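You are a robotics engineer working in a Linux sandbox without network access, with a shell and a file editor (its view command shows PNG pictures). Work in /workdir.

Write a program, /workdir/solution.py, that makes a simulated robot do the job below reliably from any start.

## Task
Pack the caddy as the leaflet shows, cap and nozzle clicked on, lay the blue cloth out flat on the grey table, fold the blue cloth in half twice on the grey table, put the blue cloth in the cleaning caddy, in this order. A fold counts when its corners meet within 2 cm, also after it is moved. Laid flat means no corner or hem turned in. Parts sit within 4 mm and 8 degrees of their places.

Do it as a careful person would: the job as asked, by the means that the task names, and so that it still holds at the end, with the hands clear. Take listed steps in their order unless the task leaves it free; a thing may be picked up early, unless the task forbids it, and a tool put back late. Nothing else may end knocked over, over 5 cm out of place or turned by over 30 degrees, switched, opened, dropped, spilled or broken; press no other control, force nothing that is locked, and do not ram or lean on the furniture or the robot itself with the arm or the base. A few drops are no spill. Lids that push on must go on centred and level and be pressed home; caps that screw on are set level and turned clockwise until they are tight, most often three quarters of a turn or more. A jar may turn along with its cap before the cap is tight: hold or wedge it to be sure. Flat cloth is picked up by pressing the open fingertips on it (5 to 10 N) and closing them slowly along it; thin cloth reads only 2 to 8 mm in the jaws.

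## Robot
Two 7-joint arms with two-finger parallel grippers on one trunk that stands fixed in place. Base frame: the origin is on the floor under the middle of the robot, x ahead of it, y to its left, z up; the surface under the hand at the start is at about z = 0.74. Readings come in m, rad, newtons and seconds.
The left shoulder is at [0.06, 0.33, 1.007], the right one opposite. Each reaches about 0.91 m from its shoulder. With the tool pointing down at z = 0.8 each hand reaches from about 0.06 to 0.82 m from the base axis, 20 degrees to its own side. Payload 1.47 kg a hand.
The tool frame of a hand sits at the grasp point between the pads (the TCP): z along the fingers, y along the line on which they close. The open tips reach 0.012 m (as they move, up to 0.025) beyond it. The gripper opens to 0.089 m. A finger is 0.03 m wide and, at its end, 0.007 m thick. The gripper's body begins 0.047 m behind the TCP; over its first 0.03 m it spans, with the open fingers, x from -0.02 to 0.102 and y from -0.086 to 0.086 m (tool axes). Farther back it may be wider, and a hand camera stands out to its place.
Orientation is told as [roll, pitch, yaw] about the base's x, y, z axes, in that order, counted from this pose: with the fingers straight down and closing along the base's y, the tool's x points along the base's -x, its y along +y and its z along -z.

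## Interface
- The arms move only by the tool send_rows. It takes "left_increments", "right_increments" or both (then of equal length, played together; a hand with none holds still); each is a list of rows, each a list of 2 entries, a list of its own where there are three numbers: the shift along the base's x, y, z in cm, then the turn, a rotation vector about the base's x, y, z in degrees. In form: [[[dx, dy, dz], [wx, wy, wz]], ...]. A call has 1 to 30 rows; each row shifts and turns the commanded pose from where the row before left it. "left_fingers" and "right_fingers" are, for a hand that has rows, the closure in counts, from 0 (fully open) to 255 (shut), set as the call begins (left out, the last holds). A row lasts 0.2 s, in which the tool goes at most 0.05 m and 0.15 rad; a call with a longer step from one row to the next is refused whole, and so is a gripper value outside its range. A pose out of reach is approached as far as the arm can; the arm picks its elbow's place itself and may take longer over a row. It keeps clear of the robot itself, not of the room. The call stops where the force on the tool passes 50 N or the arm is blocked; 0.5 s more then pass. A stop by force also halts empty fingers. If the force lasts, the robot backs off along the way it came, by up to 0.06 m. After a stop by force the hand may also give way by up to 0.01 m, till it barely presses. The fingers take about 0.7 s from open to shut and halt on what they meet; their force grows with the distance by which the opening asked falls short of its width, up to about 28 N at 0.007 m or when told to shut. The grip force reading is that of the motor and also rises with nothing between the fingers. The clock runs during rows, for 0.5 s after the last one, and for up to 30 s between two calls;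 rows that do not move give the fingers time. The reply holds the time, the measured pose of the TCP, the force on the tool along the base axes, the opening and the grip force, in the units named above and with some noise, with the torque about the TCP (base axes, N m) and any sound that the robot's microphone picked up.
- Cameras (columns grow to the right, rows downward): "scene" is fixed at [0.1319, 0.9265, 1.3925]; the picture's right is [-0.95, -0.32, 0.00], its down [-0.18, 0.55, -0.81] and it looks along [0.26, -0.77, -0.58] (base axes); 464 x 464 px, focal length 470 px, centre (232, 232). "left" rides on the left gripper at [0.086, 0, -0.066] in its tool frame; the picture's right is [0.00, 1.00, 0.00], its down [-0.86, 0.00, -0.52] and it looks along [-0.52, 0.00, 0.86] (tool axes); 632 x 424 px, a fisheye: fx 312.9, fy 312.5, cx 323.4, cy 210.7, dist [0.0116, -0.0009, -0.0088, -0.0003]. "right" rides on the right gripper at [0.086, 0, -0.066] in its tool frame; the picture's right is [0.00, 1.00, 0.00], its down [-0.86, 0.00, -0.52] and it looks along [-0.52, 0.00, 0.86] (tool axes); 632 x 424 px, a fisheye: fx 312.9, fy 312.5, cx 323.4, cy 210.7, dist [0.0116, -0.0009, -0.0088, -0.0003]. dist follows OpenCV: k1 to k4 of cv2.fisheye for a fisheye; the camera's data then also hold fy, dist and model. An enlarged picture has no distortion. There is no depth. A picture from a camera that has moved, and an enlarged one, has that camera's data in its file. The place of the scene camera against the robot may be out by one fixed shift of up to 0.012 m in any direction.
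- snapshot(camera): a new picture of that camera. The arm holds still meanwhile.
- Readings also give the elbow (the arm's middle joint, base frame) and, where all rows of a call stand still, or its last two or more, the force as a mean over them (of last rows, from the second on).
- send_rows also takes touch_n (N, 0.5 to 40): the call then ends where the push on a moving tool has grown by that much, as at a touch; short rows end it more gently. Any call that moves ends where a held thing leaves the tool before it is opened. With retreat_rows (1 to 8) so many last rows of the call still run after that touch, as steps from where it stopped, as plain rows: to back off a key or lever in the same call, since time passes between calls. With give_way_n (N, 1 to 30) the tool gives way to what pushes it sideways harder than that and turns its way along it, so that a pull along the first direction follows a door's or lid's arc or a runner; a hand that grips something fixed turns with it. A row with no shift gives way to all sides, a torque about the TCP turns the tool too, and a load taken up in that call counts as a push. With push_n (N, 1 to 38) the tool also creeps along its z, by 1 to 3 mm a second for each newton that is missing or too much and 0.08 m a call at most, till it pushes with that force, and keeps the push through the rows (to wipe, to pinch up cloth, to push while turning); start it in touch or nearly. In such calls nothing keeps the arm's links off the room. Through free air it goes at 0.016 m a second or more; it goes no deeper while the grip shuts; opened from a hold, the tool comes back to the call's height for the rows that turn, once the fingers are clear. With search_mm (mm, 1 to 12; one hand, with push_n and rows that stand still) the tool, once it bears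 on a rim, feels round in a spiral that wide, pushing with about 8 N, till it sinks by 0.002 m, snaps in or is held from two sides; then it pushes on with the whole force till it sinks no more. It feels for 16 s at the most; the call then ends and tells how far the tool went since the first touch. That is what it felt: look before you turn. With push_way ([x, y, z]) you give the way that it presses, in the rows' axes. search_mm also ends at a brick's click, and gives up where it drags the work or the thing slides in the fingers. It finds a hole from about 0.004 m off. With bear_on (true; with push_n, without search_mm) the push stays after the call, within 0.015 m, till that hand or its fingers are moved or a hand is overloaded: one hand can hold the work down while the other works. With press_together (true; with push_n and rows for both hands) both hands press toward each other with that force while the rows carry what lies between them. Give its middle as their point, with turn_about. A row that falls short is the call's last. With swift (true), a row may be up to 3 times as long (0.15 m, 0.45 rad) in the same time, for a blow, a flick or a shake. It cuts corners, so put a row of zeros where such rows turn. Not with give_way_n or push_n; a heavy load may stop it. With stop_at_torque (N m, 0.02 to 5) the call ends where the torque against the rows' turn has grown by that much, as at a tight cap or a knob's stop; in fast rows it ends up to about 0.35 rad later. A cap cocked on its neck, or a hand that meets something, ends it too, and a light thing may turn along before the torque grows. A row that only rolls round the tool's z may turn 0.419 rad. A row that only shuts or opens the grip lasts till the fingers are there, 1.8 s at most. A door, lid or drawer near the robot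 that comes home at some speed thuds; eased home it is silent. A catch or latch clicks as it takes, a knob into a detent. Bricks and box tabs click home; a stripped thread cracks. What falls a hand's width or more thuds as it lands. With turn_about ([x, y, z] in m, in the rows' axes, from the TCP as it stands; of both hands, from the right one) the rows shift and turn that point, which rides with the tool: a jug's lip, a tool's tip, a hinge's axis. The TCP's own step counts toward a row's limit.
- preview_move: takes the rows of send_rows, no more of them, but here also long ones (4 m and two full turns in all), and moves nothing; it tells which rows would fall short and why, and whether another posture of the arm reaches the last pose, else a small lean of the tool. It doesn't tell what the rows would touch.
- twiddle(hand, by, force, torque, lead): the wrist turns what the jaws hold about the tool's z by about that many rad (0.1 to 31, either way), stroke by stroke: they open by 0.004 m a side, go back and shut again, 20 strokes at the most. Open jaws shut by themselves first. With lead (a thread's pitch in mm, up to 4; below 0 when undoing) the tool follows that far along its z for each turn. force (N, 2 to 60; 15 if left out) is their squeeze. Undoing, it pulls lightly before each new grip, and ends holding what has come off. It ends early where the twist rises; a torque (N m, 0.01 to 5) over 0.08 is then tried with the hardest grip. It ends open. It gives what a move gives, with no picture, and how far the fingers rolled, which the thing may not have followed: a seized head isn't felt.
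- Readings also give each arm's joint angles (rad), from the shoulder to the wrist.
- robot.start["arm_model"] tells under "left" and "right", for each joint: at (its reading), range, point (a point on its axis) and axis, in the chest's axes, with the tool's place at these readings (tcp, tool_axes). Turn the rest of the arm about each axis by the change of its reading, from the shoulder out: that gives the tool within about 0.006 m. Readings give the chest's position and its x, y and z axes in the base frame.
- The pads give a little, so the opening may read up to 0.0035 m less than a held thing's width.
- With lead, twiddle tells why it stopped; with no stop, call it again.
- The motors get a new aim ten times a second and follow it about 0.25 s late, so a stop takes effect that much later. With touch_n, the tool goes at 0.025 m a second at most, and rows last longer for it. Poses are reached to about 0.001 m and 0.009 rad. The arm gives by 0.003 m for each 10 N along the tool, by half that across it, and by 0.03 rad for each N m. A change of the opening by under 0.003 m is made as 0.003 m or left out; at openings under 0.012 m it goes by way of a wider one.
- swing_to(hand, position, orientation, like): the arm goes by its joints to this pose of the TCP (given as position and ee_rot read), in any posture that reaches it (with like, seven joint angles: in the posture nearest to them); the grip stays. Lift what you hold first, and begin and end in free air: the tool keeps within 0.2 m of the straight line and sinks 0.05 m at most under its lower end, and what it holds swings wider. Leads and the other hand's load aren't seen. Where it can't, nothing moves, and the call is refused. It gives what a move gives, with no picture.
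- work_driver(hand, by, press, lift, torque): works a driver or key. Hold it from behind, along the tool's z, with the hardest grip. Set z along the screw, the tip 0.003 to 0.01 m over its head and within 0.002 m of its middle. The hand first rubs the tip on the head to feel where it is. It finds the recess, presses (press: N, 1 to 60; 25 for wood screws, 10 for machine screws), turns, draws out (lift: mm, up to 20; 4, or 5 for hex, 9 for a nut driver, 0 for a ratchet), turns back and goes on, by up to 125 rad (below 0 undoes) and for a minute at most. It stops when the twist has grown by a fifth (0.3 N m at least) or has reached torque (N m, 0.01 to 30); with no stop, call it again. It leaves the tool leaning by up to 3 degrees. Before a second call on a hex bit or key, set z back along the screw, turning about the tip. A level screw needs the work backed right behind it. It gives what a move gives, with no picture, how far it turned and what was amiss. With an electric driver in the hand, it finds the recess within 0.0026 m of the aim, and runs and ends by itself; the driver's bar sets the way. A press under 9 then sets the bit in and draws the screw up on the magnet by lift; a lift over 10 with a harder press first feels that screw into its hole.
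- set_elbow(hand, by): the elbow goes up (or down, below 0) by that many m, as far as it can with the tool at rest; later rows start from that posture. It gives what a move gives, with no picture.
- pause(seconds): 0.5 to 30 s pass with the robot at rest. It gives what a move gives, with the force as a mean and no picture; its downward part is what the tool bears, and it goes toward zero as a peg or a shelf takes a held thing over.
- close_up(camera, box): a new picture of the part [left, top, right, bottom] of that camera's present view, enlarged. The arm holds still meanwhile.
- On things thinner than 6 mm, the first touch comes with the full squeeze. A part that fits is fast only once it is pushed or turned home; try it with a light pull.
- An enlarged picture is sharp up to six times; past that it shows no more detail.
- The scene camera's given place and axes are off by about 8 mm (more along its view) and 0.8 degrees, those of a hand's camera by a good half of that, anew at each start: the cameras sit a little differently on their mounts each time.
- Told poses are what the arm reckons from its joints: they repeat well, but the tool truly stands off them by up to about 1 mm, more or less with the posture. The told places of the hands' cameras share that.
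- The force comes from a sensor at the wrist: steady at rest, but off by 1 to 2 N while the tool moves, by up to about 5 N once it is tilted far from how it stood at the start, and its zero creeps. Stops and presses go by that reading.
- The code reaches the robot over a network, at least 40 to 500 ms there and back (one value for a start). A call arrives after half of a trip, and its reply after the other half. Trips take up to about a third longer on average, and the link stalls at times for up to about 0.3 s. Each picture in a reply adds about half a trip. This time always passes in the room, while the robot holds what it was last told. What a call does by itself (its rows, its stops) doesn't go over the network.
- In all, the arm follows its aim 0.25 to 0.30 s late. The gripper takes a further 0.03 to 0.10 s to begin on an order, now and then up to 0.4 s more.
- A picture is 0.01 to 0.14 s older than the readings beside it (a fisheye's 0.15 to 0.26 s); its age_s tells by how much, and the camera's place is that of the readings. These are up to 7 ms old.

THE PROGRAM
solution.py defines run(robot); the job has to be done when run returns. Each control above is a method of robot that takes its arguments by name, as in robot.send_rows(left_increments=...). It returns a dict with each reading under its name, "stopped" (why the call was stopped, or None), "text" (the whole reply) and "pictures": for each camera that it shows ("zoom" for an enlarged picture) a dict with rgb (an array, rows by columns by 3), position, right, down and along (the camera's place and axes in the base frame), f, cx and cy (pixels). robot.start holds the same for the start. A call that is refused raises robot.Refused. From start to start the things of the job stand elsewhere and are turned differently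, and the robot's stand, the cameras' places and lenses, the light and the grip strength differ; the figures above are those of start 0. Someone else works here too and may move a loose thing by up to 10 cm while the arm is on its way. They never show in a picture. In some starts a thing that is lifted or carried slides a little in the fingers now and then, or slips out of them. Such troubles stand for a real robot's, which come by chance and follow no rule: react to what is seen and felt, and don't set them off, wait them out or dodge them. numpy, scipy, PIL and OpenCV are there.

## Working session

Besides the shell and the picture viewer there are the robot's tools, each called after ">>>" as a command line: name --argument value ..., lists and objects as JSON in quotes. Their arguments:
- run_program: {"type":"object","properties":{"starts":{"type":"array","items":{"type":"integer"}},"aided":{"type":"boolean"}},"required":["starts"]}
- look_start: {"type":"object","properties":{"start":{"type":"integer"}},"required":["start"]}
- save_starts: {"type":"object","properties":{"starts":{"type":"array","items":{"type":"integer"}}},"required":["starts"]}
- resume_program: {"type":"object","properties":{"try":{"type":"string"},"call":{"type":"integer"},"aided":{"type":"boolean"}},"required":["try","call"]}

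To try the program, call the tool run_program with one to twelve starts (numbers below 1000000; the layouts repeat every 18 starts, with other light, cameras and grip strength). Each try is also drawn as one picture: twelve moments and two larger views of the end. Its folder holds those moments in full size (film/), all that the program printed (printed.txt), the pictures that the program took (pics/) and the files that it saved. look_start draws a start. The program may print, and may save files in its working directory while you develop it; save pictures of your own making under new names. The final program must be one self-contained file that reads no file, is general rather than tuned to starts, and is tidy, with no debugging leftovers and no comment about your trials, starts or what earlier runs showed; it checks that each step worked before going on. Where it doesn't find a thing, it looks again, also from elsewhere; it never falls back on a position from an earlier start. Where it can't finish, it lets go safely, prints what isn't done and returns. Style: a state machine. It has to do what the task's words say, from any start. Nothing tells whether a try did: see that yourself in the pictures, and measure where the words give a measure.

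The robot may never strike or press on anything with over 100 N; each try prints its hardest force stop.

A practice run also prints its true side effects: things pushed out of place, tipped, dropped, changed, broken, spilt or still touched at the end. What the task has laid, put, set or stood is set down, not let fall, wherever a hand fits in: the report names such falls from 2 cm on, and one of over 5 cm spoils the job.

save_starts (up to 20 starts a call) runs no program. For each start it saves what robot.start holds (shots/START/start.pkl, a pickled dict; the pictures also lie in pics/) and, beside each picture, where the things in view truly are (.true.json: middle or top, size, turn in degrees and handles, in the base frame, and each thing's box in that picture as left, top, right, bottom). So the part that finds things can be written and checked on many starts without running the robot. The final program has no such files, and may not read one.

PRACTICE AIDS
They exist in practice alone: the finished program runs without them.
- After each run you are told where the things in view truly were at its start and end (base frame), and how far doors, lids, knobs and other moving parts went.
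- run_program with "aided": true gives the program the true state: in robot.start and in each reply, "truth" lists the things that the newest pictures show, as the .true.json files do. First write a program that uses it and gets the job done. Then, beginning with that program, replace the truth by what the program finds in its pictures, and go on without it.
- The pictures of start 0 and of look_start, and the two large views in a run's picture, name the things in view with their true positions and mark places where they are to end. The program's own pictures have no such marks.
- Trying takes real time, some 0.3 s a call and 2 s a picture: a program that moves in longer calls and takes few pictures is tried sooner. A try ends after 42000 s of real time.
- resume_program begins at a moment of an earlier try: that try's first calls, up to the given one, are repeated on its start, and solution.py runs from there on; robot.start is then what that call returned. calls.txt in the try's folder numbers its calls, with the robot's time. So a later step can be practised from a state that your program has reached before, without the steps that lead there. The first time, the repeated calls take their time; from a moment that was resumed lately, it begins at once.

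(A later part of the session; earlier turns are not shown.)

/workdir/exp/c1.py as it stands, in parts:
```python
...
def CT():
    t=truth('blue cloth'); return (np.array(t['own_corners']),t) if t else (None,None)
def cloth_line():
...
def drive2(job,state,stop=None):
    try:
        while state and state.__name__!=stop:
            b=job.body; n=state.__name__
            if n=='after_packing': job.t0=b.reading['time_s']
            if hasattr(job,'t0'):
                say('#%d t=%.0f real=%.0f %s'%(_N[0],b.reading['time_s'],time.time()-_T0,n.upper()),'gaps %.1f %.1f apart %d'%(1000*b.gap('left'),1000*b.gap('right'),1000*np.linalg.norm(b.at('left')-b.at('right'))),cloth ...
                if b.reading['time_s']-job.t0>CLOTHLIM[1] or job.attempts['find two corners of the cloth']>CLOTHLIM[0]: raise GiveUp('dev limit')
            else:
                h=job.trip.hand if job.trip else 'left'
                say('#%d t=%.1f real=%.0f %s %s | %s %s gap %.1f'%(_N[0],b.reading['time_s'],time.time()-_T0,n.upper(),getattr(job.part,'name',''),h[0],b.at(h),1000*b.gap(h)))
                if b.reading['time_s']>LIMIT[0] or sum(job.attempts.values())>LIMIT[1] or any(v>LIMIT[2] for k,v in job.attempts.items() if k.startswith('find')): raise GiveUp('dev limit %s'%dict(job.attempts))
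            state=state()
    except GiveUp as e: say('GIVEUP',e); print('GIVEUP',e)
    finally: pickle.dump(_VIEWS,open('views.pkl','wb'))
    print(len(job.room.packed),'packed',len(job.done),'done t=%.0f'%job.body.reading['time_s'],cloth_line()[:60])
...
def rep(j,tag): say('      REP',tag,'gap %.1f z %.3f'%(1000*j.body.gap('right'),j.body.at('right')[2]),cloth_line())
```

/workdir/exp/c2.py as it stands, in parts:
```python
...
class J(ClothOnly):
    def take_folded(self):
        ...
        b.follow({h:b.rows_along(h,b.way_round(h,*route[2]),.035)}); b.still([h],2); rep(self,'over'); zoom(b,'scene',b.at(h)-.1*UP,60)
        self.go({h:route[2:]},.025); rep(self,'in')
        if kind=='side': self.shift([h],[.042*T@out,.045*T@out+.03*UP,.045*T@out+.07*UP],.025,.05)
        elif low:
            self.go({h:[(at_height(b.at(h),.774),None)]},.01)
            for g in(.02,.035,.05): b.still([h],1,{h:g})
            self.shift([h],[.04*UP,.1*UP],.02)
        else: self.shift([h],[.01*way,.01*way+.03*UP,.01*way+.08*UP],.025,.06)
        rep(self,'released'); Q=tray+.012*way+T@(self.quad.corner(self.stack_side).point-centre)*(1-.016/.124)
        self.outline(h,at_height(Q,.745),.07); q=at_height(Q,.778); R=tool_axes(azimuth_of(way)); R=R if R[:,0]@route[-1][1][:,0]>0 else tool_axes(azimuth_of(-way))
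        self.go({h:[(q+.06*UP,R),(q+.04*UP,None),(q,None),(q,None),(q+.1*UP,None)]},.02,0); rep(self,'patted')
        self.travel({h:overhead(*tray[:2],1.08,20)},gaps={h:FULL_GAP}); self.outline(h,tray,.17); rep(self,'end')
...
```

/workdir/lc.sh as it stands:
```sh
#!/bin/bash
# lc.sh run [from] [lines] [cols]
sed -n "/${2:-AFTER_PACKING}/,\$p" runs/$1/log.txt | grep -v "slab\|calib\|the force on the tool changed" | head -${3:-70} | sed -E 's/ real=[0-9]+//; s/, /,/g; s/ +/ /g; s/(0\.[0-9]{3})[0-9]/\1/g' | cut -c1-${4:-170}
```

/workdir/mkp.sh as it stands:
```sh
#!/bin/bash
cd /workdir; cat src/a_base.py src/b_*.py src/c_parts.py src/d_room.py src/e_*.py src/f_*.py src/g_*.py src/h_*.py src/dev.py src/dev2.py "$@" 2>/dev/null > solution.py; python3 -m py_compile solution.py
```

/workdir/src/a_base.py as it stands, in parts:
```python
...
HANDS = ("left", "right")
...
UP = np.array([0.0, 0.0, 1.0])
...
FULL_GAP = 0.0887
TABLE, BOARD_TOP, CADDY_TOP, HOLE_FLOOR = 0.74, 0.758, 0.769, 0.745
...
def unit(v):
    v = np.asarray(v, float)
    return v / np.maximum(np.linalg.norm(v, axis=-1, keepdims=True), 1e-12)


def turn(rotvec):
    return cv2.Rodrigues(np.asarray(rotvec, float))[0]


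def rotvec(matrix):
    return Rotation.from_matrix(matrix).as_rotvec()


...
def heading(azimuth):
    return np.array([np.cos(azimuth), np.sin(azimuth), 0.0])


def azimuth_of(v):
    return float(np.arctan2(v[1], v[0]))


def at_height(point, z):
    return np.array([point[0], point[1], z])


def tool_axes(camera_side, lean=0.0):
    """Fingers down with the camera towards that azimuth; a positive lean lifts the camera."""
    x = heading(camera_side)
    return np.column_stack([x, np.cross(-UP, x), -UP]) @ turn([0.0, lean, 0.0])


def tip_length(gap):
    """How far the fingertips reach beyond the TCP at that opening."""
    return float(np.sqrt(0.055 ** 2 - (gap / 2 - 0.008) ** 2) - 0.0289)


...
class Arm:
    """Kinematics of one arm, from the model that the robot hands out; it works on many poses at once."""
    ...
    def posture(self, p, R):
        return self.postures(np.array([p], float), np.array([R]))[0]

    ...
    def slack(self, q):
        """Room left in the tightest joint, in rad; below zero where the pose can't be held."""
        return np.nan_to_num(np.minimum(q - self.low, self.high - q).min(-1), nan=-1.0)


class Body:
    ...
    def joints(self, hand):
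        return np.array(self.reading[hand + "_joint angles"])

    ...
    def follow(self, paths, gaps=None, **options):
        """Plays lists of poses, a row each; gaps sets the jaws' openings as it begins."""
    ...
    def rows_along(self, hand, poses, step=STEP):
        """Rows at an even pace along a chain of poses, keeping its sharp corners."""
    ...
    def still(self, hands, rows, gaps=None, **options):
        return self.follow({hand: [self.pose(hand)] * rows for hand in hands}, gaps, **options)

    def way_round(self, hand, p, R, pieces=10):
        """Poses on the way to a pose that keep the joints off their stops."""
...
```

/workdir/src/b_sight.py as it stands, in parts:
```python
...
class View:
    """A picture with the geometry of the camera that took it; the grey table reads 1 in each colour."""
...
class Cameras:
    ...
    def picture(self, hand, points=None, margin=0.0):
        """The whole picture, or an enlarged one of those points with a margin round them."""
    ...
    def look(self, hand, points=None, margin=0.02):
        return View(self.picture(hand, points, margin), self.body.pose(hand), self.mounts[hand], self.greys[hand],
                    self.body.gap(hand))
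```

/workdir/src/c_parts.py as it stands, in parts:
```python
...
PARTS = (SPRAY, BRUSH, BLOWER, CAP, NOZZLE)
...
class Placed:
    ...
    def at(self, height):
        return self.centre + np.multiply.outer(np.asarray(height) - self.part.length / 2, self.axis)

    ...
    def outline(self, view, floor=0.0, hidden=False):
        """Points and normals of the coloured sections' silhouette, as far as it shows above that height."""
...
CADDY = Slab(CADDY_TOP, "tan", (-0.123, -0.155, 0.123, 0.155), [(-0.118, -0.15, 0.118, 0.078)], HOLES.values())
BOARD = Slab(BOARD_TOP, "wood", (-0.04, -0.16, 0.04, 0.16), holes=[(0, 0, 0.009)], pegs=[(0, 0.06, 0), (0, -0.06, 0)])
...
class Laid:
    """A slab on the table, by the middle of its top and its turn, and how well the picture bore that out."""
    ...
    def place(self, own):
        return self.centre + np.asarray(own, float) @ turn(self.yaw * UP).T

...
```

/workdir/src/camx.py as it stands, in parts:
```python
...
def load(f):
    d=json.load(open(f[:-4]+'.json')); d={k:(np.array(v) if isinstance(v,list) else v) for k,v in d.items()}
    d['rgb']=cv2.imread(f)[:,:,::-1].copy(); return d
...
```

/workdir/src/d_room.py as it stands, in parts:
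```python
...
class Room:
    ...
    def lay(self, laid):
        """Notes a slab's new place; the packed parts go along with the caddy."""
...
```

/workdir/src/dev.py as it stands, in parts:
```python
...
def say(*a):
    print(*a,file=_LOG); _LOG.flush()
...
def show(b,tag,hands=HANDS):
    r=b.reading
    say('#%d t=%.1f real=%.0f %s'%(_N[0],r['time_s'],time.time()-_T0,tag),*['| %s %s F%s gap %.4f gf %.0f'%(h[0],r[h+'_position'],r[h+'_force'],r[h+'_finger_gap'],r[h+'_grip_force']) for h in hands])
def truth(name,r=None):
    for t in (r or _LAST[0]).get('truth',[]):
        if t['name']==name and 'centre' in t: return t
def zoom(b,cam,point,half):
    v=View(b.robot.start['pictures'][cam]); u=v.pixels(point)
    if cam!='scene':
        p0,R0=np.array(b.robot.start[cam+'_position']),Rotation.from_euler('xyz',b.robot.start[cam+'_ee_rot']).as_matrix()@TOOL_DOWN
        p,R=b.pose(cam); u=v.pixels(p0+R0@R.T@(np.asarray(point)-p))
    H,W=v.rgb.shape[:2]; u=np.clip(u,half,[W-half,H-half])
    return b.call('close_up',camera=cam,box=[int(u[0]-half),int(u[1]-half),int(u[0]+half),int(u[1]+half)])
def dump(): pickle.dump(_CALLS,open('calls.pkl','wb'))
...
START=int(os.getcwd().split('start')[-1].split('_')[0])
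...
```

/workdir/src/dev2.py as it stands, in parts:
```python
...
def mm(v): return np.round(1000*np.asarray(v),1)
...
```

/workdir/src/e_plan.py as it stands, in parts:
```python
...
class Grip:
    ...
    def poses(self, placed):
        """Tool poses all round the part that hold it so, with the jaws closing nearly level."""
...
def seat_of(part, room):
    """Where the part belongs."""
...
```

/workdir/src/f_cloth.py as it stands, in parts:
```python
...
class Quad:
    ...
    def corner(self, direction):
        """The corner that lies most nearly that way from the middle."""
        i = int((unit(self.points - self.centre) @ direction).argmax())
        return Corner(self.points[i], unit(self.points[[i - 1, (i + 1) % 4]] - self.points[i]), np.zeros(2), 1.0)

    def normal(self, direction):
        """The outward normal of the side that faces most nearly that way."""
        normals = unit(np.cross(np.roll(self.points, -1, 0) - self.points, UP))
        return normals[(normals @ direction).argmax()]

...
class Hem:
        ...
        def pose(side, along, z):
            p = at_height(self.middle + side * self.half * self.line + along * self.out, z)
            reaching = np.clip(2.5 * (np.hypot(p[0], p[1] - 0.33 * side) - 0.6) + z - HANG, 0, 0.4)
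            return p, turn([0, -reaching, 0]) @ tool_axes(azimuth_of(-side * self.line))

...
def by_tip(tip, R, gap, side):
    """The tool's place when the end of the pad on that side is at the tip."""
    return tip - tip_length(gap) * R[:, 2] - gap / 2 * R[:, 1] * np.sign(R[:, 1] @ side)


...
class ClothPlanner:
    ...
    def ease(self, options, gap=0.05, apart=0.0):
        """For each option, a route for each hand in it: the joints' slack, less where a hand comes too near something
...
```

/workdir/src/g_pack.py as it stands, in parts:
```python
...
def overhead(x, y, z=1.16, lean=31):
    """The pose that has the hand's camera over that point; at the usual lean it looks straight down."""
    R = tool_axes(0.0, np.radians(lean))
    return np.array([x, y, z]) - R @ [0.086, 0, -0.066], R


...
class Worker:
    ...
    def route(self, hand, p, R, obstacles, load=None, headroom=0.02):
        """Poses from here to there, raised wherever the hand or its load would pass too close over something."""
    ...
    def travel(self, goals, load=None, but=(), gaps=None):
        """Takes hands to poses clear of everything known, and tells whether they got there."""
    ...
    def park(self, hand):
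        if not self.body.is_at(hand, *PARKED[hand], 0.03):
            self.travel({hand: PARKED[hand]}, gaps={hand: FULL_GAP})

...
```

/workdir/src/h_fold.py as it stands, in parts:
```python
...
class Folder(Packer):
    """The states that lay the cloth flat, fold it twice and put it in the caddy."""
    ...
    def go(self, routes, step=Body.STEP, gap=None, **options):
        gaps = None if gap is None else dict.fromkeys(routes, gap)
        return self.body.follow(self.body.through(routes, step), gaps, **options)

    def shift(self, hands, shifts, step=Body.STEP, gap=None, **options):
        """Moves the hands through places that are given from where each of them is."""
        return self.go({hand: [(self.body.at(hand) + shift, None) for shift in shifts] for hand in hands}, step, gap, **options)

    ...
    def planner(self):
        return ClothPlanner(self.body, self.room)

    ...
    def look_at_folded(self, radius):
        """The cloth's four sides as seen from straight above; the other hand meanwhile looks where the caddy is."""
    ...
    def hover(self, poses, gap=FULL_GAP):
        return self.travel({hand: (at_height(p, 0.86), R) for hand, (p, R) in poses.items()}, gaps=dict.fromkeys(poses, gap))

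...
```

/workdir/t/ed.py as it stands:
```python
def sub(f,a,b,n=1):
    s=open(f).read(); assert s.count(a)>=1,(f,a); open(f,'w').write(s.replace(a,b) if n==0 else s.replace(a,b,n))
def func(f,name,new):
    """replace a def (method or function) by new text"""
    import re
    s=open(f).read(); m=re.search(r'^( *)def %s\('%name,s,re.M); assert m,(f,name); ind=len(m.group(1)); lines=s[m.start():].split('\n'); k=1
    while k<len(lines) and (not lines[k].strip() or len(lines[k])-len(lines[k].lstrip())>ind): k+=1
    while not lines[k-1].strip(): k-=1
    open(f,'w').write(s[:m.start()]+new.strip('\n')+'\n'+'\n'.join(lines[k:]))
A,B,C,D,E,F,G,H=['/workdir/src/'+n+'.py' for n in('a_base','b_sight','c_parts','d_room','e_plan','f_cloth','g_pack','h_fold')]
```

```bash
cd /workdir; cat t/h4.py; cat > t/k2.py <<'E'
exec(open('/workdir/t/ld.py').read())
st=pickle.load(open('shots/0/start.pkl','rb')); arm=Arm(st,'right'); print(arm.low,arm.high)
for lean in (30,45,55):
  for cam in (1,-1):
    print('lean',lean,'cam',cam)
    for y in (-.12,-.08,-.04,0,.04,.08,.12):
        row=[]
        for az in (-45,-30,-15,0,15,30,45):
            f=heading(np.radians(az)); R=turn(np.radians(lean)*np.cross(f,UP))@tool_axes(np.radians(az+90*cam)); assert R[:,2]@f>0
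            q=arm.posture(np.array([.19,y,.76]),R); row.append('%5.2f(%4.1f)'%(arm.slack(q),q[6]))
        print(y,*row)
E
python3 t/k2.py
```

```text
__name__='x'; exec(open('/workdir/t/free.py').read())
class B: arms={h:Arm(pickle.load(open('/workdir/shots/0/start.pkl','rb')),h) for h in HANDS}
for st in range(18):
    room=room_of(st); t=time.time(); P=ClothPlanner(B,room); line='L%d'%st
    for way in(1,-1):
        hem,r=P.flat_place(way); line+=' | %s yaw %d room %.0f ease %.2f'%(hem.middle[:2],np.degrees(azimuth_of(hem.line))-90,1000*r,P.ease([hem.routes(LAYING+[(.185,.804)])])[0])
        if way==1: c=hem.middle
    t1=time.time()-t; s=P.strip_place(c); line+=' | strip %s turn %d room %.0f ease %.2f  t %.1f %.1f'%((s.middle-.087*s.out)[:2].round(2),np.degrees(azimuth_of(-s.out)),1000*P.room_for(s.border(-.2,.02)),P.ease([s.routes(HALVING)],apart=.15)[0],t1,time.time()-t-t1)
    print(line)
[-3.0543 -2.0246 -3.0543  0.7    -3.0543 -1.2    -3.0543] [3.0543 2.0595 3.0543 3.1591 3.0543 2.7    3.0543]
lean 30 cam 1
-0.12  0.36( 1.1)  0.28( 1.0)  0.20( 1.0)  0.13( 0.9)  0.10( 0.9)  0.11( 1.0) -1.00( nan)
-0.08  0.49( 1.1)  0.41( 1.0)  0.33( 1.0)  0.26( 0.9)  0.22( 0.9)  0.22( 0.9) -1.00( nan)
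-0.04  0.62( 1.1)  0.54( 1.0)  0.46( 0.9)  0.39( 0.9)  0.34( 0.9)  0.33( 0.9)  0.36( 1.0)
0  0.77( 1.1)  0.68( 1.0)  0.59( 0.9)  0.51( 0.8)  0.46( 0.8)  0.44( 0.8)  0.47( 0.9)
0.04  0.91( 1.0)  0.82( 0.9)  0.72( 0.9)  0.64( 0.8)  0.58( 0.7)  0.55( 0.7)  0.57( 0.8)
0.08  1.07( 1.0)  0.97( 0.9)  0.86( 0.8)  0.77( 0.7)  0.70( 0.7)  0.66( 0.6)  0.67( 0.7)
0.12  1.22( 1.0)  1.13( 0.9)  1.01( 0.8)  0.91( 0.7)  0.83( 0.6)  0.78( 0.5)  0.78( 0.5)
lean 30 cam -1
-0.12  0.36(-2.0)  0.28(-2.1)  0.20(-2.2)  0.13(-2.2)  0.10(-2.2)  0.11(-2.2) -1.00( nan)
-0.08  0.49(-2.0)  0.41(-2.1)  0.33(-2.2)  0.26(-2.2)  0.22(-2.3)  0.22(-2.2) -1.00( nan)
-0.04  0.62(-2.1)  0.54(-2.1)  0.46(-2.2)  0.39(-2.3)  0.34(-2.3)  0.33(-2.3)  0.36(-2.1)
0  0.77(-2.1)  0.68(-2.2)  0.59(-2.2)  0.51(-2.3)  0.46(-2.3)  0.44(-2.3)  0.47(-2.2)
0.04  0.91(-2.1)  0.82(-2.2)  0.72(-2.3)  0.64(-2.4)  0.58(-2.4)  0.55(-2.4)  0.57(-2.3)
0.08  0.93(-2.1)  0.82(-2.2)  0.72(-2.3)  0.64(-2.4)  0.59(-2.5)  0.56(-2.5)  0.59(-2.5)
0.12  0.90(-2.2)  0.78(-2.3)  0.68(-2.4)  0.59(-2.5)  0.51(-2.5)  0.46(-2.6)  0.46(-2.6)
lean 45 cam 1
-0.12  0.51( 1.3)  0.40( 1.3)  0.29( 1.3)  0.18( 1.3)  0.08( 1.3)  0.01( 1.3) -1.00( nan)
-0.08  0.64( 1.2)  0.53( 1.2)  0.42( 1.2)  0.31( 1.2)  0.21( 1.2)  0.14( 1.3)  0.10( 1.4)
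-0.04  0.79( 1.2)  0.67( 1.2)  0.55( 1.2)  0.43( 1.2)  0.33( 1.2)  0.26( 1.3)  0.23( 1.4)
0  0.93( 1.2)  0.81( 1.1)  0.68( 1.1)  0.56( 1.1)  0.46( 1.1)  0.39( 1.2)  0.35( 1.3)
0.04  1.09( 1.1)  0.95( 1.1)  0.81( 1.1)  0.69( 1.1)  0.58( 1.1)  0.51( 1.1)  0.47( 1.3)
0.08  1.20( 1.1)  1.11( 1.0)  0.96( 1.0)  0.82( 1.0)  0.71( 1.0)  0.63( 1.1)  0.60( 1.2)
0.12  1.01( 1.1)  1.18( 1.0)  1.11( 1.0)  0.96( 0.9)  0.84( 1.0)  0.76( 1.0)  0.72( 1.1)
lean 45 cam -1
-0.12  0.51(-1.9)  0.40(-1.9)  0.29(-1.9)  0.18(-1.9)  0.08(-1.9)  0.01(-1.8) -1.00( nan)
-0.08  0.64(-1.9)  0.53(-1.9)  0.42(-1.9)  0.31(-1.9)  0.21(-1.9)  0.14(-1.8)  0.10(-1.7)
-0.04  0.79(-1.9)  0.67(-2.0)  0.55(-2.0)  0.43(-2.0)  0.33(-1.9)  0.26(-1.9)  0.23(-1.8)
0  0.93(-2.0)  0.81(-2.0)  0.68(-2.0)  0.56(-2.0)  0.46(-2.0)  0.39(-1.9)  0.35(-1.8)
0.04  1.06(-2.0)  0.95(-2.0)  0.81(-2.1)  0.69(-2.1)  0.58(-2.1)  0.51(-2.0)  0.47(-1.9)
0.08  1.02(-2.0)  0.96(-2.1)  0.92(-2.1)  0.82(-2.1)  0.71(-2.1)  0.63(-2.1)  0.60(-2.0)
0.12  0.98(-2.1)  0.91(-2.1)  0.87(-2.2)  0.85(-2.2)  0.84(-2.2)  0.76(-2.1)  0.72(-2.0)
lean 55 cam 1
-0.12  0.62( 1.3)  0.49( 1.4)  0.37( 1.4)  0.24( 1.4)  0.12( 1.5)  0.00( 1.5) -1.00( nan)
-0.08  0.75( 1.3)  0.62( 1.3)  0.49( 1.3)  0.36( 1.4)  0.23( 1.4)  0.12( 1.5)  0.03( 1.5)
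-0.04  0.90( 1.3)  0.76( 1.3)  0.62( 1.3)  0.48( 1.3)  0.35( 1.4)  0.24( 1.4)  0.16( 1.5)
0  1.05( 1.2)  0.90( 1.2)  0.75( 1.2)  0.60( 1.2)  0.47( 1.3)  0.36( 1.4)  0.28( 1.5)
0.04  1.22( 1.2)  1.05( 1.2)  0.89( 1.2)  0.73( 1.2)  0.60( 1.2)  0.49( 1.3)  0.40( 1.4)
0.08  1.06( 1.1)  1.21( 1.1)  1.03( 1.1)  0.87( 1.1)  0.72( 1.2)  0.61( 1.3)  0.53( 1.3)
0.12  0.86( 1.1)  1.07( 1.0)  1.19( 1.0)  1.01( 1.1)  0.85( 1.1)  0.74( 1.2)  0.66( 1.3)
lean 55 cam -1
-0.12  0.62(-1.8)  0.49(-1.8)  0.37(-1.8)  0.24(-1.7)  0.12(-1.7)  0.00(-1.6) -1.00( nan)
-0.08  0.75(-1.8)  0.62(-1.8)  0.49(-1.8)  0.36(-1.8)  0.24(-1.7)  0.12(-1.7)  0.03(-1.6)
-0.04  0.90(-1.9)  0.76(-1.9)  0.62(-1.9)  0.48(-1.8)  0.35(-1.8)  0.24(-1.7)  0.16(-1.6)
0  1.05(-1.9)  0.90(-1.9)  0.75(-1.9)  0.60(-1.9)  0.47(-1.8)  0.36(-1.8)  0.28(-1.7)
0.04  1.10(-2.0)  1.05(-2.0)  0.89(-2.0)  0.73(-2.0)  0.60(-1.9)  0.49(-1.8)  0.40(-1.7)
0.08  1.05(-2.0)  1.02(-2.0)  1.01(-2.0)  0.87(-2.0)  0.72(-2.0)  0.61(-1.9)  0.53(-1.8)
0.12  0.86(-2.1)  0.96(-2.1)  0.95(-2.1)  0.97(-2.1)  0.85(-2.0)  0.74(-2.0)  0.66(-1.9)
```

```bash
cd /workdir; cat > exp/rs.py <<'E'
def restore(robot,run,cls):
    d='/workdir/runs/%s/'%run; V=pickle.load(open(d+'views.pkl','rb')); calls=pickle.load(open(d+'calls.pkl','rb'))
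    if 'arm_model' not in robot.start: robot.start['arm_model']=pickle.load(open('/workdir/shots/0/start.pkl','rb'))['arm_model']
    j=cls(robot); _LAST[0]=robot.start
    for n,h,tool,gap,m,g,T in V: j.cameras.mounts[h],j.cameras.greys[h]=m,g
    for h in HANDS: j.cameras.lenses[h]=View(j.cameras.picture(h),j.body.pose(h),j.cameras.mounts[h],j.cameras.greys[h])
    for c in calls:
        for slab,name in((CADDY,'cleaning caddy'),(BOARD,'parts board')):
            t=truth(name,c[3]) if c[3].get('truth') else None
            if t and slab not in j.room.slabs: j.room.lay(Laid(slab,at_height(t['centre'],slab.top),np.radians(t['yaw'])+(np.pi/2 if slab is BOARD else 0)))
    j.cloth_centre=at_height(truth('blue cloth')['centre'],TABLE); j.room.cloth_top=TABLE+.03; j.t0=j.body.reading['time_s']
    return j
E
cat > exp/r5.py <<'E'
def experiment(robot):
    j=restore(robot,'025_start%d'%START,Folder); b=j.body; rep(j,'start')
    q=j.look_at_folded(.15); corner=q.corner(unit([-1,-1,0])); c0=q.centre; fwd=q.normal(-heading(0)); h='left'
    swing=(np.pi-azimuth_of(corner.outward)+np.pi)%(2*np.pi)-np.pi; swing*=.8
    def path(s,n=12):
        c=c0.copy(); out=[]
        for k in range(1,n+1):
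            c=c+s/n*turn((k-.5)/n*swing*UP)@fwd; out.append((c,turn(k/n*swing*UP)))
        return out
    s=min(np.arange(.02,.3,.002),key=lambda s:abs((path(s)[-1][0]+path(s)[-1][1]@(corner.point-c0))[0]-.17)); say('swing',np.degrees(swing),'s',s)
    back=at_height(-fwd*((q.points-c0)@-fwd).max(),0)-.013*fwd; z=TABLE+tip_length(FULL_GAP)+.0015; R=tool_axes(azimuth_of(-fwd))
    p=at_height(c0+back-.012*fwd,z); j.hover({h:(p,R)}); j.go({h:[(p+.02*UP,R),(p,R),(p,R)]},.02)
    j.go({h:[(at_height(c0+back,z),R)]+[(at_height(c+T@back,z),T@R) for c,T in path(s)]},.012); rep(j,'pushed')
    j.shift([h],[-.015*fwd,-.015*fwd+.12*UP]); rep(j,'left')
    C=CT()[0].mean(0); o=j.outline(h,at_height(C,.742),.07); zoom(b,'scene',C,45)
    j.cloth_centre=at_height(truth('blue cloth')['centre'],TABLE); q=j.look_at_folded(.15); corner=q.corner(-heading(0))
    j.travel({'left':overhead(.42,.36)}); h='right'; f=-corner.outward; gap=.04
    R=turn(np.radians(45)*np.cross(f,UP))@tool_axes(azimuth_of(f)+np.pi/2)
    tip=corner.point+f*(.192-corner.point[0])/f[0]; tip[2]=.735
    p=by_tip(tip,R,gap,-f); say('tip',tip,'p',p,'az',np.degrees(azimuth_of(f)))
    j.travel({h:(at_height(p-.04*f,.86),R)},gaps={h:gap}); show(b,'hover',[h]); say(b.joints(h))
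    j.go({h:[(p-.04*f+.03*UP,R),(p-.04*f-.002*UP,R)]},.015); show(b,'low',[h]); say('miss',mm(b.at(h)-(p-.04*f-.002*UP))); j.cameras.look(h,corner.point,.06)
    j.go({h:[(p-.002*UP,R)]},.008,touch_n=4); show(b,'under',[h]); rep(j,'under'); j.cameras.look(h,corner.point,.06)
    top=tip+.008*UP+.006*f
    j.go({h:[(by_tip(tip+.007*UP,R,gap,-f),R),(by_tip(top,R,gap,-f),R)]},.005); rep(j,'raised'); j.cameras.look(h,corner.point,.06)
    for g in(.027,.014,0): j.go({h:[(by_tip(top,R,max(g,.004),-f),R)]},gap=g); rep(j,'g%.3f'%g)
    j.cameras.look(h,corner.point,.06)
    V=tool_axes(azimuth_of(f)+np.pi/2); p=b.at(h)
    j.go({h:[(p+.03*UP+.005*f,R),(p+.15*UP+.08*f,V),(p+.28*UP+.15*f,V)]},.03); rep(j,'up'); zoom(b,'scene',b.at(h)-.1*UP,70)
    caddy=j.room.slabs[CADDY]; tray=caddy.place(CADDY.pockets[0].mean(0)); L=.225; opts=[]
    for x,y in product((1,-1),repeat=2):
        way=unit(caddy.place([x,y,0])-caddy.centre); R1=tool_axes(azimuth_of(-way)+np.pi/2); end=tray+(.124-.035+.005)*way; z=.765+L
        opts.append(([(at_height(end+t*way,zz),R1) for t,zz in[(-L-.01,z+.05),(-L-.01,z),(-L+.02,z-.025),(-L+.07,z-.06),(-.03,.82),(0,.79)]],way,y))
    eases=j.planner().ease([{h:o[0]} for o in opts],.04); route,way,y=opts[int(np.argmax(eases))]; say('eases',eases,[o[2] for o in opts])
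    b.follow({h:b.rows_along(h,b.way_round(h,*route[0]),.035)}); b.still([h],2); rep(j,'over')
    j.go({h:route},.025); rep(j,'in'); j.cameras.look(h)
    j.shift([h],[.02*way,.022*way+.04*UP,.022*way+.08*UP],.02,.04); rep(j,'released'); j.outline(h,at_height(CT()[0].mean(0),.745),.07)
    j.travel({h:overhead(*tray[:2],1.08,20)},gaps={h:FULL_GAP}); j.outline(h,tray,.17); rep(j,'end'); pickle.dump(_VIEWS,open('views.pkl','wb'))
E
./mkp.sh exp/c1.py exp/rs.py exp/r5.py; grep -n "class Laid" -A16 src/c_parts.py; grep -n "^BOARD\|^CADDY" -A2 src/c_parts.py; cat t/free.py
```

```text
353:class Laid:
354-    """A slab on the table, by the middle of its top and its turn, and how well the picture bore that out."""
355-    slab: Slab
356-    centre: np.ndarray
357-    yaw: float
358-    score: float = 1.0
359-
360-    def place(self, own):
361-        return self.centre + np.asarray(own, float) @ turn(self.yaw * UP).T
362-
363-    def own(self, point):
364-        return (np.asarray(point, float) - self.centre) @ turn(self.yaw * UP)
365-
366-
367-def wood_image(view):
368-    return view.rgb @ np.float32([0.8, 0.4, -0.5])
369-
348:CADDY = Slab(CADDY_TOP, "tan", (-0.123, -0.155, 0.123, 0.155), [(-0.118, -0.15, 0.118, 0.078)], HOLES.values())
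349:BOARD = Slab(BOARD_TOP, "wood", (-0.04, -0.16, 0.04, 0.16), holes=[(0, 0, 0.009)], pegs=[(0, 0.06, 0), (0, -0.06, 0)])
350-
351-
exec(open('/workdir/t/ld.py').read())
SH=np.array([[.06,.33,1],[.06,-.33,1]])
def truths(s):
    T={}
    for f in glob.glob(f'/workdir/shots/{s}/pics/*.true.json'):
        d=json.load(open(f)); d=d if isinstance(d,list) else d.get('things',d)
        for t in d:
            if isinstance(t,dict) and 'centre' in t: T[t['name']]=t
    return T
def room_of(st):
    room=Room(SH); L,room.cloth,P=pickle.load(open(f'/workdir/t/room{st}.pkl','rb')); room.slabs={s:Laid(s,*l) for s,l in zip((CADDY,BOARD),L)}
    for q in PARTS: room.parts[q]=seat_of(q,room); room.packed.add(q)
    return room
if __name__=='__main__':
  ims=[]
  for st in range(18):
    room=room_of(st); T=truths(st); im=np.zeros(GRID.shape[:2],np.float32)
    if st==0: print([(n,t['centre'],t['size'],t['yaw']) for n,t in T.items() if 'size' in t and n not in PN])
    for s,l in room.slabs.items(): paint(im,l.place(s.outline),1)
    for n,t in T.items():
        if 'size' in t and n not in PN and n not in('cleaning caddy','parts board') and t['centre'][2]>.74 and t['centre'][0]>.55 and max(t['size'][:2])<.7:
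            paint(im,Laid(None,np.array(t['centre']),np.radians(t['yaw'])).place(Slab.corners(-t['size'][0]/2,-t['size'][1]/2,t['size'][0]/2,t['size'][1]/2)),1)
    im[GRID[...,0]<.2]=1; im[GRID[...,0]>.8]=1; D_=CELL*cv2.distanceTransform(np.uint8(im==0),cv2.DIST_L2,5)
    sq=box_points((-.175,.175),(-.175,.175),(0,0),.025); sq=sq[np.abs(sq).max(1)>.17]; out=[]
    cs=np.array([(x,y,0) for x in np.arange(.38,.58,.005) for y in np.arange(-.2,.25,.005)])
    for yaw in range(-40,50,10):
        cl=look_up(D_,cs[:,None]+sq@turn(np.radians(yaw)*UP).T).min(1); k=(np.minimum(cl,.04)-.02*np.linalg.norm(cs-[.45,0,0],axis=1)).argmax(); out.append((min(cl[k],.04)-.0001*abs(yaw),cl[k],yaw,cs[k]))
    b=max(out,key=lambda o:o[0]); z=out[4]; print(st,'yaw0 cl %.0f at %s | best yaw %d cl %.0f at %s'%(1000*z[1],z[3][:2].round(2),b[2],1000*b[1],b[3][:2].round(2)))
    v=np.uint8(np.dstack([200-im*120]*3)); 
    for q in PARTS: cv2.circle(v,tuple(np.int32(to_cells(room.parts[q].centre))),8,(0,0,255),-1)
    v[room.cloth]=(255,170,120)
    cv2.polylines(v,[np.int32(to_cells(Laid(None,b[3],np.radians(b[2])).place(Slab.corners(-.175,-.175,.175,.175))))],True,(255,0,0),2)
    v=np.ascontiguousarray(v[140:620,100:380].transpose(1,0,2)[::-1,::-1]); ims.append(label(cv2.resize(v,None,fx=.75,fy=.75,interpolation=cv2.INTER_AREA),st))
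  tile(ims,4)
```

```bash
cd /workdir; grep -h "slab" runs/025_start23/log.txt | head -3; python3 - <<'E'
import pickle
for c in pickle.load(open('runs/025_start23/calls.pkl','rb'))[:12]:
    for t in c[3].get('truth',[]):
        if t['name'] in('cleaning caddy','parts board','grey table'): print(c[0],{k:t[k] for k in('name','centre','size','yaw') if k in t})
E
```

```text
      slab tan True [ 0.4211 -0.3459  0.7689] 25 0.97
      slab wood True [0.3926 0.3498 0.758 ] 274 0.95
      slab tan True [ 0.4208 -0.3457  0.769 ] 24 0.75
1 {'name': 'cleaning caddy', 'centre': [0.417, -0.348, 0.755], 'size': [0.246, 0.31, 0.03], 'yaw': 25.0}
1 {'name': 'grey table', 'size': [1.19, 0.79], 'yaw': 90.0}
1 {'name': 'cleaning caddy', 'size': [0.236, 0.228], 'yaw': 25.0}
1 {'name': 'parts board', 'centre': [0.393, 0.349, 0.753], 'size': [0.08, 0.32, 0.027], 'yaw': -86.0}
2 {'name': 'cleaning caddy', 'centre': [0.417, -0.348, 0.755], 'size': [0.246, 0.31, 0.03], 'yaw': 25.0}
2 {'name': 'grey table', 'size': [1.19, 0.79], 'yaw': 90.0}
2 {'name': 'cleaning caddy', 'size': [0.236, 0.228], 'yaw': 25.0}
2 {'name': 'parts board', 'centre': [0.393, 0.349, 0.753], 'size': [0.08, 0.32, 0.027], 'yaw': -86.0}
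3 {'name': 'cleaning caddy', 'centre': [0.417, -0.348, 0.755], 'size': [0.246, 0.31, 0.03], 'yaw': 25.0}
3 {'name': 'grey table', 'size': [1.19, 0.79], 'yaw': 90.0}
3 {'name': 'cleaning caddy', 'size': [0.236, 0.228], 'yaw': 25.0}
3 {'name': 'parts board', 'centre': [0.393, 0.349, 0.753], 'size': [0.08, 0.32, 0.027], 'yaw': -86.0}
4 {'name': 'cleaning caddy', 'centre': [0.417, -0.348, 0.755], 'size': [0.246, 0.31, 0.03], 'yaw': 25.0}
4 {'name': 'grey table', 'size': [1.19, 0.79], 'yaw': 90.0}
4 {'name': 'cleaning caddy', 'size': [0.236, 0.228], 'yaw': 25.0}
4 {'name': 'parts board', 'centre': [0.393, 0.349, 0.753], 'size': [0.08, 0.32, 0.027], 'yaw': -86.0}
5 {'name': 'cleaning caddy', 'centre': [0.417, -0.348, 0.755], 'size': [0.246, 0.31, 0.03], 'yaw': 25.0}
5 {'name': 'grey table', 'size': [1.19, 0.79], 'yaw': 90.0}
5 {'name': 'cleaning caddy', 'size': [0.236, 0.228], 'yaw': 25.0}
5 {'name': 'parts board', 'centre': [0.393, 0.349, 0.753], 'size': [0.08, 0.32, 0.027], 'yaw': -86.0}
6 {'name': 'cleaning caddy', 'centre': [0.417, -0.348, 0.755], 'size': [0.246, 0.31, 0.03], 'yaw': 25.0}
6 {'name': 'grey table', 'size': [1.19, 0.79], 'yaw': 90.0}
6 {'name': 'cleaning caddy', 'size': [0.236, 0.228], 'yaw': 25.0}
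6 {'name': 'parts board', 'centre': [0.393, 0.349, 0.753], 'size': [0.08, 0.32, 0.027], 'yaw': -86.0}
7 {'name': 'cleaning caddy', 'centre': [0.417, -0.348, 0.755], 'size': [0.246, 0.31, 0.03], 'yaw': 25.0}
7 {'name': 'grey table', 'size': [1.19, 0.79], 'yaw': 90.0}
7 {'name': 'cleaning caddy', 'size': [0.236, 0.228], 'yaw': 25.0}
7 {'name': 'parts board', 'centre': [0.393, 0.349, 0.753], 'size': [0.08, 0.32, 0.027], 'yaw': -86.0}
8 {'name': 'cleaning caddy', 'centre': [0.417, -0.348, 0.755], 'size': [0.246, 0.31, 0.03], 'yaw': 25.0}
8 {'name': 'grey table', 'size': [1.19, 0.79], 'yaw': 90.0}
8 {'name': 'cleaning caddy', 'size': [0.236, 0.228], 'yaw': 25.0}
8 {'name': 'parts board', 'centre': [0.393, 0.349, 0.753], 'size': [0.08, 0.32, 0.027], 'yaw': -86.0}
9 {'name': 'cleaning caddy', 'centre': [0.417, -0.348, 0.755], 'size': [0.246, 0.31, 0.03], 'yaw': 25.0}
9 {'name': 'grey table', 'size': [1.19, 0.79], 'yaw': 90.0}
9 {'name': 'cleaning caddy', 'size': [0.236, 0.228], 'yaw': 25.0}
9 {'name': 'parts board', 'centre': [0.393, 0.349, 0.753], 'size': [0.08, 0.32, 0.027], 'yaw': -86.0}
10 {'name': 'cleaning caddy', 'centre': [0.417, -0.348, 0.755], 'size': [0.246, 0.31, 0.03], 'yaw': 25.0}
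10 {'name': 'grey table', 'size': [1.19, 0.79], 'yaw': 90.0}
10 {'name': 'cleaning caddy', 'size': [0.236, 0.228], 'yaw': 25.0}
10 {'name': 'parts board', 'centre': [0.393, 0.349, 0.753], 'size': [0.08, 0.32, 0.027], 'yaw': -86.0}
11 {'name': 'cleaning caddy', 'centre': [0.417, -0.348, 0.755], 'size': [0.246, 0.31, 0.03], 'yaw': 25.0}
11 {'name': 'grey table', 'size': [1.19, 0.79], 'yaw': 90.0}
11 {'name': 'cleaning caddy', 'size': [0.236, 0.228], 'yaw': 25.0}
11 {'name': 'parts board', 'centre': [0.393, 0.349, 0.753], 'size': [0.08, 0.32, 0.027], 'yaw': -86.0}
12 {'name': 'cleaning caddy', 'centre': [0.417, -0.348, 0.755], 'size': [0.246, 0.31, 0.03], 'yaw': 25.0}
12 {'name': 'grey table', 'size': [1.19, 0.79], 'yaw': 90.0}
12 {'name': 'cleaning caddy', 'size': [0.236, 0.228], 'yaw': 25.0}
12 {'name': 'parts board', 'centre': [0.393, 0.349, 0.753], 'size': [0.08, 0.32, 0.027], 'yaw': -86.0}
```

```bash
cd /workdir; sed -i 's/+(np.pi\/2 if slab is BOARD else 0)//' exp/rs.py; cat >> exp/rs.py <<'E'
def pack_virtual(j):
    for q in PARTS: j.room.parts[q]=seat_of(q,j.room); j.room.packed.add(q)
E
sed -i "s/b=j.body; rep(j,'start')/b=j.body; pack_virtual(j); rep(j,'start')/" exp/r5.py; ./mkp.sh exp/c1.py exp/rs.py exp/r5.py
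```

```text
(no output)
```

>>> resume_program --try "025_start23" --call 57 --aided true

```text
start 23: the program ran to its end; ended at 130 s after 10 calls; force stops 0; side effects: none; picture: runs/026_start23/film.png
truly, at the start (base frame, m): cleaning caddy middle [0.417, -0.348, 0.755], turned 25.0 degrees; screen spray middle [0.561, 0.254, 0.758], turned -175.0 degrees; keyboard brush middle [0.393, 0.349, 0.802], turned -86.0 degrees; air blower middle [0.533, 0.464, 0.766], turned -2.0 degrees; spray cap middle [0.336, 0.379, 0.773], turned 66.0 degrees; blower nozzle middle [0.205, 0.307, 0.746], turned -29.0 degrees; blue cloth middle [0.45, 0.09, 0.759], its own corners [[0.491, 0.197, 0.741], [0.421, 0.1, 0.741], [0.368, -0.042, 0.741], [0.555, 0.11, 0.742]], 26% lying open; grey table top [0.595, 0.015, 0.74], turned 90.0 degrees; cleaning caddy top [0.432, -0.381, 0.745], turned 25.0 degrees; parts board middle [0.393, 0.349, 0.753], turned -86.0 degrees
truly, at the end (base frame, m): cleaning caddy middle [0.417, -0.348, 0.755], turned 25.0 degrees; screen spray middle [0.561, 0.254, 0.758], turned -175.0 degrees; keyboard brush middle [0.393, 0.349, 0.802], turned -86.0 degrees; air blower middle [0.533, 0.464, 0.766], turned -2.0 degrees; spray cap middle [0.336, 0.379, 0.773], turned 66.0 degrees; blower nozzle middle [0.205, 0.307, 0.746], turned -29.0 degrees; blue cloth middle [0.294, 0.06, 0.744], its own corners [[0.176, 0.041, 0.741], [0.178, 0.035, 0.754], [0.182, 0.033, 0.757], [0.182, 0.038, 0.74]], 27% lying open; grey table top [0.595, 0.015, 0.74], turned 90.0 degrees; cleaning caddy top [0.432, -0.381, 0.745], turned 25.0 degrees; parts board middle [0.393, 0.349, 0.753], turned -86.0 degrees
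outline(h,at_height(C,.742),.07); zoom(b,'scene',C,45)
                                                             ~~~~^^^^^^^^^^^^^^^^
  File "solution.py", line 2380, in zoom
    v=View(b.robot.start['pictures'][cam]); u=v.pixels(point)
           ~~~~~~~~~~~~~~~~~~~~~~~~~^^^^^
KeyError: 'scene'
```

```bash
cd /workdir; cat runs/026_start23/log.txt | head -12 | cut -c1-200; tail -12 runs/026_start23/calls.txt
python3 - <<'E'
exec(open('t/ed.py').read())
sub('exp/rs.py',"    j=cls(robot);","    robot.start.setdefault('pictures',{})['scene']=robot.snapshot(camera='scene')['pictures']['scene']\n    j=cls(robot);")
s=open('exp/r5.py').read(); a=s.index("    q=j.look_at_folded(.15); corner=q.corner(unit"); b=s.index("    j.cloth_centre=at_height(truth")
open('exp/r6.py','w').write(s[:a]+s[b:])
E
./mkp.sh exp/c1.py exp/rs.py exp/r6.py
```

```text
      REP start gap 88.7 z 1.059 open 0.27 top 20 SPREAD xy 9 3d 17 [[-5, 2, 2], [-1, -2, 13], [4, -2, 16], [2, 3, 0]] at [286 -43 741]
      slab tan True [ 0.4212 -0.3459  0.7689] 25 0.95
      quad len [177 180 180 180] dents [0 3 0 1] tips [2 1 4 2] ['--', '--', 'C0[-3 -5]', '--'] #5
swing -28.621349304173663 s 0.09399999999999994
      REP pushed gap 88.7 z 1.059 open 0.27 top 19 SPREAD xy 10 3d 18 [[-4, 4, 1], [-2, -1, 13], [3, -4, 17], [3, 1, 0]] at [180  37 740]
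      REP left gap 88.7 z 1.059 open 0.27 top 19 SPREAD xy 10 3d 18 [[-4, 4, 1], [-2, -2, 14], [3, -4, 17], [3, 1, 0]] at [180  37 740]
Traceback (most recent call last):
  File "solution.py", line 2394, in run
    try: experiment(robot)
         ~~~~~~~~~~^^^^^^^
  File "solution.py", line 2523, in experiment
    C=CT()[0].mean(0); o=j.outline(h,at_height(C,.742),.07); zoom(b,'scene',C,45)
56 111.2 s send_rows
57 117.0 s send_rows
58 117.1 s snapshot
59 117.2 s snapshot
60 118.9 s send_rows
61 119.0 s close_up
62 119.1 s snapshot
63 122.5 s send_rows
64 124.7 s send_rows
65 128.1 s send_rows
66 129.4 s send_rows
67 129.5 s close_up
```

>>> resume_program --try "026_start23" --call 66 --aided true

```text
start 23: the program ran to its end; ended at 175 s after 28 calls; force stops 0; side effects: none; picture: runs/027_start23/film.png
truly, at the start (base frame, m): cleaning caddy middle [0.417, -0.348, 0.755], turned 25.0 degrees; screen spray middle [0.561, 0.254, 0.758], turned -175.0 degrees; keyboard brush middle [0.393, 0.349, 0.802], turned -86.0 degrees; air blower middle [0.533, 0.464, 0.766], turned -2.0 degrees; spray cap middle [0.336, 0.379, 0.773], turned 66.0 degrees; blower nozzle middle [0.205, 0.307, 0.746], turned -29.0 degrees; blue cloth middle [0.45, 0.09, 0.759], its own corners [[0.491, 0.197, 0.741], [0.421, 0.1, 0.741], [0.368, -0.042, 0.741], [0.555, 0.11, 0.742]], 26% lying open; grey table top [0.595, 0.015, 0.74], turned 90.0 degrees; cleaning caddy top [0.432, -0.381, 0.745], turned 25.0 degrees; parts board middle [0.393, 0.349, 0.753], turned -86.0 degrees
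truly, at the end (base frame, m): cleaning caddy middle [0.417, -0.348, 0.755], turned 25.0 degrees; screen spray middle [0.561, 0.254, 0.758], turned -175.0 degrees; keyboard brush middle [0.393, 0.349, 0.802], turned -86.0 degrees; air blower middle [0.533, 0.464, 0.766], turned -2.0 degrees; spray cap middle [0.336, 0.379, 0.773], turned 66.0 degrees; blower nozzle middle [0.205, 0.307, 0.746], turned -29.0 degrees; blue cloth middle [0.298, 0.06, 0.744], its own corners [[0.179, 0.041, 0.742], [0.193, 0.038, 0.756], [0.188, 0.022, 0.753], [0.186, 0.038, 0.741]], 27% lying open; grey table top [0.595, 0.015, 0.74], turned 90.0 degrees; cleaning caddy top [0.432, -0.381, 0.745], turned 25.0 degrees; parts board middle [0.393, 0.349, 0.753], turned -86.0 degrees
```

```bash
cd /workdir; ./lc.sh 027_start23 "REP start" 50 190; python3 - <<'E'
import glob,cv2,numpy as np,os
fs=sorted(glob.glob('runs/027_start23/pics/*.png')); print([os.path.basename(f) for f in fs])
E
```

```text
 REP start gap 88.7 z 1.059 open 0.27 top 19 SPREAD xy 10 3d 18 [[-4,4,1],[-2,-2,14],[3,-4,17],[3,1,0]] at [180 37 740]
 quad len [181 176 180 178] dents [2 1 1 1] tips [2 4 4 3] ['--','C0[-5 -4]','--','--'] #5
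tip [0.192 0.040 0.735 ] p [0.188 0.039 0.766] az 10.75036243559003
#7 t=143.7 hover | r [0.149,0.031,0.860] F[0.4,-0.5,0.7] gap 0.040 gf 0
[ 0.88 -0.166 0.801 2.639 -0.984 0.827 0.689]
 #8 send_rows TEXT right hand out of reach,approached as far as the arm can: row 7 (row 7: the arm would meet the robot's body; short by 0.005 m and 0.0 rad)
#8 t=145.7 low | r [0.149,0.033,0.780] F[0.4,-0.3,0.2] gap 0.040 gf 0
miss [ 0. 0.6 15.6]
 #10 send_rows TEXT right hand out of reach,approached as far as the arm can: row 1 (row 1: the arm would meet the robot's body; short by 0.004 m and 0.0 rad)
#10 t=146.6 under | r [0.152,0.032,0.779] F[0.7,-0.7,0.2] gap 0.040 gf 0
 REP under gap 40.3 z 0.779 open 0.27 top 19 SPREAD xy 10 3d 18 [[-4,4,1],[-2,-2,14],[3,-4,17],[3,1,0]] at [180 37 740]
 #12 send_rows TEXT right hand out of reach,approached as far as the arm can: row 1 (row 1: the arm would meet the robot's body; short by 0.003 m and 0.0 rad)
 REP raised gap 40.3 z 0.780 open 0.27 top 19 SPREAD xy 10 3d 18 [[-4,4,1],[-2,-2,14],[3,-4,17],[3,1,0]] at [180 37 740]
 #14 send_rows TEXT right hand out of reach,approached as far as the arm can: row 1 (row 1: the arm would meet the robot's body; short by 0.037 m and 0.0 rad)
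 REP g0.027 gap 27.3 z 0.780 open 0.27 top 19 SPREAD xy 10 3d 18 [[-4,4,1],[-2,-2,14],[3,-4,17],[3,1,0]] at [180 37 740]
 #15 send_rows TEXT right hand out of reach,approached as far as the arm can: row 1 (row 1: the arm would meet the robot's body; short by 0.024 m and 0.0 rad)
 REP g0.014 gap 14.3 z 0.775 open 0.27 top 19 SPREAD xy 10 3d 18 [[-4,4,1],[-2,-2,14],[3,-4,17],[3,1,0]] at [180 37 740]
 REP g0.000 gap 1.2 z 0.764 open 0.26 top 19 SPREAD xy 20 3d 20 [[-11,2,1],[10,1,5],[6,-3,8],[-5,0,0]] at [192 40 740]
 #18 send_rows STOP stopped in row 12 (right hand): the held thing left the tool; the commanded pose is now the measured one
 REP up gap 0.0 z 1.005 open 0.27 top 23 SPREAD xy 21 3d 23 [[-8,6,1],[7,3,14],[2,-13,12],[-1,3,0]] at [186 35 741]
eases [-0.5 0.3 -0.5 -0.5] [1,-1,1,-1]
 REP over gap 0.0 z 1.040 open 0.27 top 23 SPREAD xy 21 3d 23 [[-8,6,1],[7,3,15],[2,-13,12],[-1,3,0]] at [186 35 741]
 REP in gap 0.0 z 0.790 open 0.27 top 23 SPREAD xy 21 3d 23 [[-8,6,1],[7,3,15],[2,-13,12],[-1,3,0]] at [186 35 741]
 REP released gap 40.0 z 0.870 open 0.27 top 23 SPREAD xy 21 3d 23 [[-8,6,1],[7,3,15],[2,-13,12],[-1,3,0]] at [186 35 741]
 REP end gap 88.7 z 0.987 open 0.27 top 23 SPREAD xy 21 3d 23 [[-8,6,1],[7,3,15],[2,-13,12],[-1,3,0]] at [186 35 741]
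['086_scene.png', '087_left.png', '088_right.png', '090_zoom.png', '091_right.png', '097_zoom.png', '099_zoom.png', '101_zoom.png', '105_zoom.png', '108_zoom.png', '113_right.png', '115_zoom.png', '117_zoom.png']
```

```bash
cd /workdir; python3 - <<'E'
import glob,json
for s in sorted(glob.glob('shots/*'),key=lambda s:int(s.split('/')[1])):
    for f in glob.glob(s+'/pics/*scene*.true.json'):
        d=json.load(open(f)); d=d if isinstance(d,list) else d.get('things',d)
        print(s[6:],[(t.get('top'),t.get('yaw')) for t in d if t.get('name')=='grey table'],end='; ')
E
cat > exp/m1.py <<'E'
import re
def experiment(robot):
    j=Folder(robot); b=j.body; h='right'; j.park('left')
    for gap in(.02,.035):
        for lean,az,cam in[(20,0,1),(30,0,1),(45,0,1),(45,0,-1),(30,45,1),(45,45,1),(45,-45,-1),(45,70,1),(45,-70,-1),(30,-70,-1)]:
            f=heading(np.radians(az)); R=turn(np.radians(lean)*np.cross(f,UP))@tool_axes(np.radians(az+90*cam)); y=.05 if az>=0 else -.02
            j.travel({h:(np.array([.2,y,.88]),R)},gaps={h:gap}); line='gap %d lean %d az %d cam %d J4 %.2f:'%(1000*gap,lean,az,cam,b.joints(h)[3])
            for x in(.16,.175,.19,.2):
                zs=np.arange(.76,.711,-.002); path=[(by_tip(np.array([x,y,z]),R,gap,-f),R) for z in zs]; poses=[b.pose(h)]+path
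                rows=[[(100*(q[0]-p[0])).tolist(),np.degrees(rotvec(q[1]@p[1].T)).tolist()] for p,q in zip(poses,poses[1:])]
                t=robot.preview_move(right_increments=rows)['text']; m=re.search(r'rows? (\d+)',t)
                if x==.16 and lean==20: say(t[:600])
                line+=' x%.3f %s'%(x,('%.3f'%zs[int(m.group(1))-1] if m else 'ok')+('' if 'body' in t or not m else '?'))
            say(line)
E
./mkp.sh exp/c1.py exp/m1.py
```

```text
0 [([0.595, -0.085, 0.74], 90.0)]; 1 [([0.595, 0.015, 0.74], 90.0)]; 2 [([0.595, -0.085, 0.74], 90.0)]; 3 [([0.595, -0.085, 0.74], 90.0)]; 4 [([0.595, 0.015, 0.74], 90.0)]; 5 [([0.595, 0.015, 0.74], 90.0)]; 6 [([0.595, -0.085, 0.74], 90.0)]; 7 [([0.595, -0.085, 0.74], 90.0)]; 8 [([0.595, -0.085, 0.74], 90.0)]; 9 [([0.595, -0.035, 0.74], 90.0)]; 10 [([0.595, -0.085, 0.74], 90.0)]; 11 [([0.595, -0.085, 0.74], 90.0)]; 12 [([0.595, -0.085, 0.74], 90.0)]; 13 [([0.595, -0.085, 0.74], 90.0)]; 14 [([0.595, 0.015, 0.74], 90.0)]; 15 [([0.595, -0.085, 0.74], 90.0)]; 16 [([0.595, -0.085, 0.74], 90.0)]; 17 [([0.595, -0.085, 0.74], 90.0)]; 18 [([0.595, -0.085, 0.74], 90.0)]; 19 [([0.595, 0.015, 0.74], 90.0)]; 20 [([0.595, -0.085, 0.74], 90.0)]; 36 [([0.595, -0.085, 0.74], 90.0)]; 37 [([0.595, 0.015, 0.74], 90.0)]; 38 [([0.595, -0.085, 0.74], 90.0)]; 
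```

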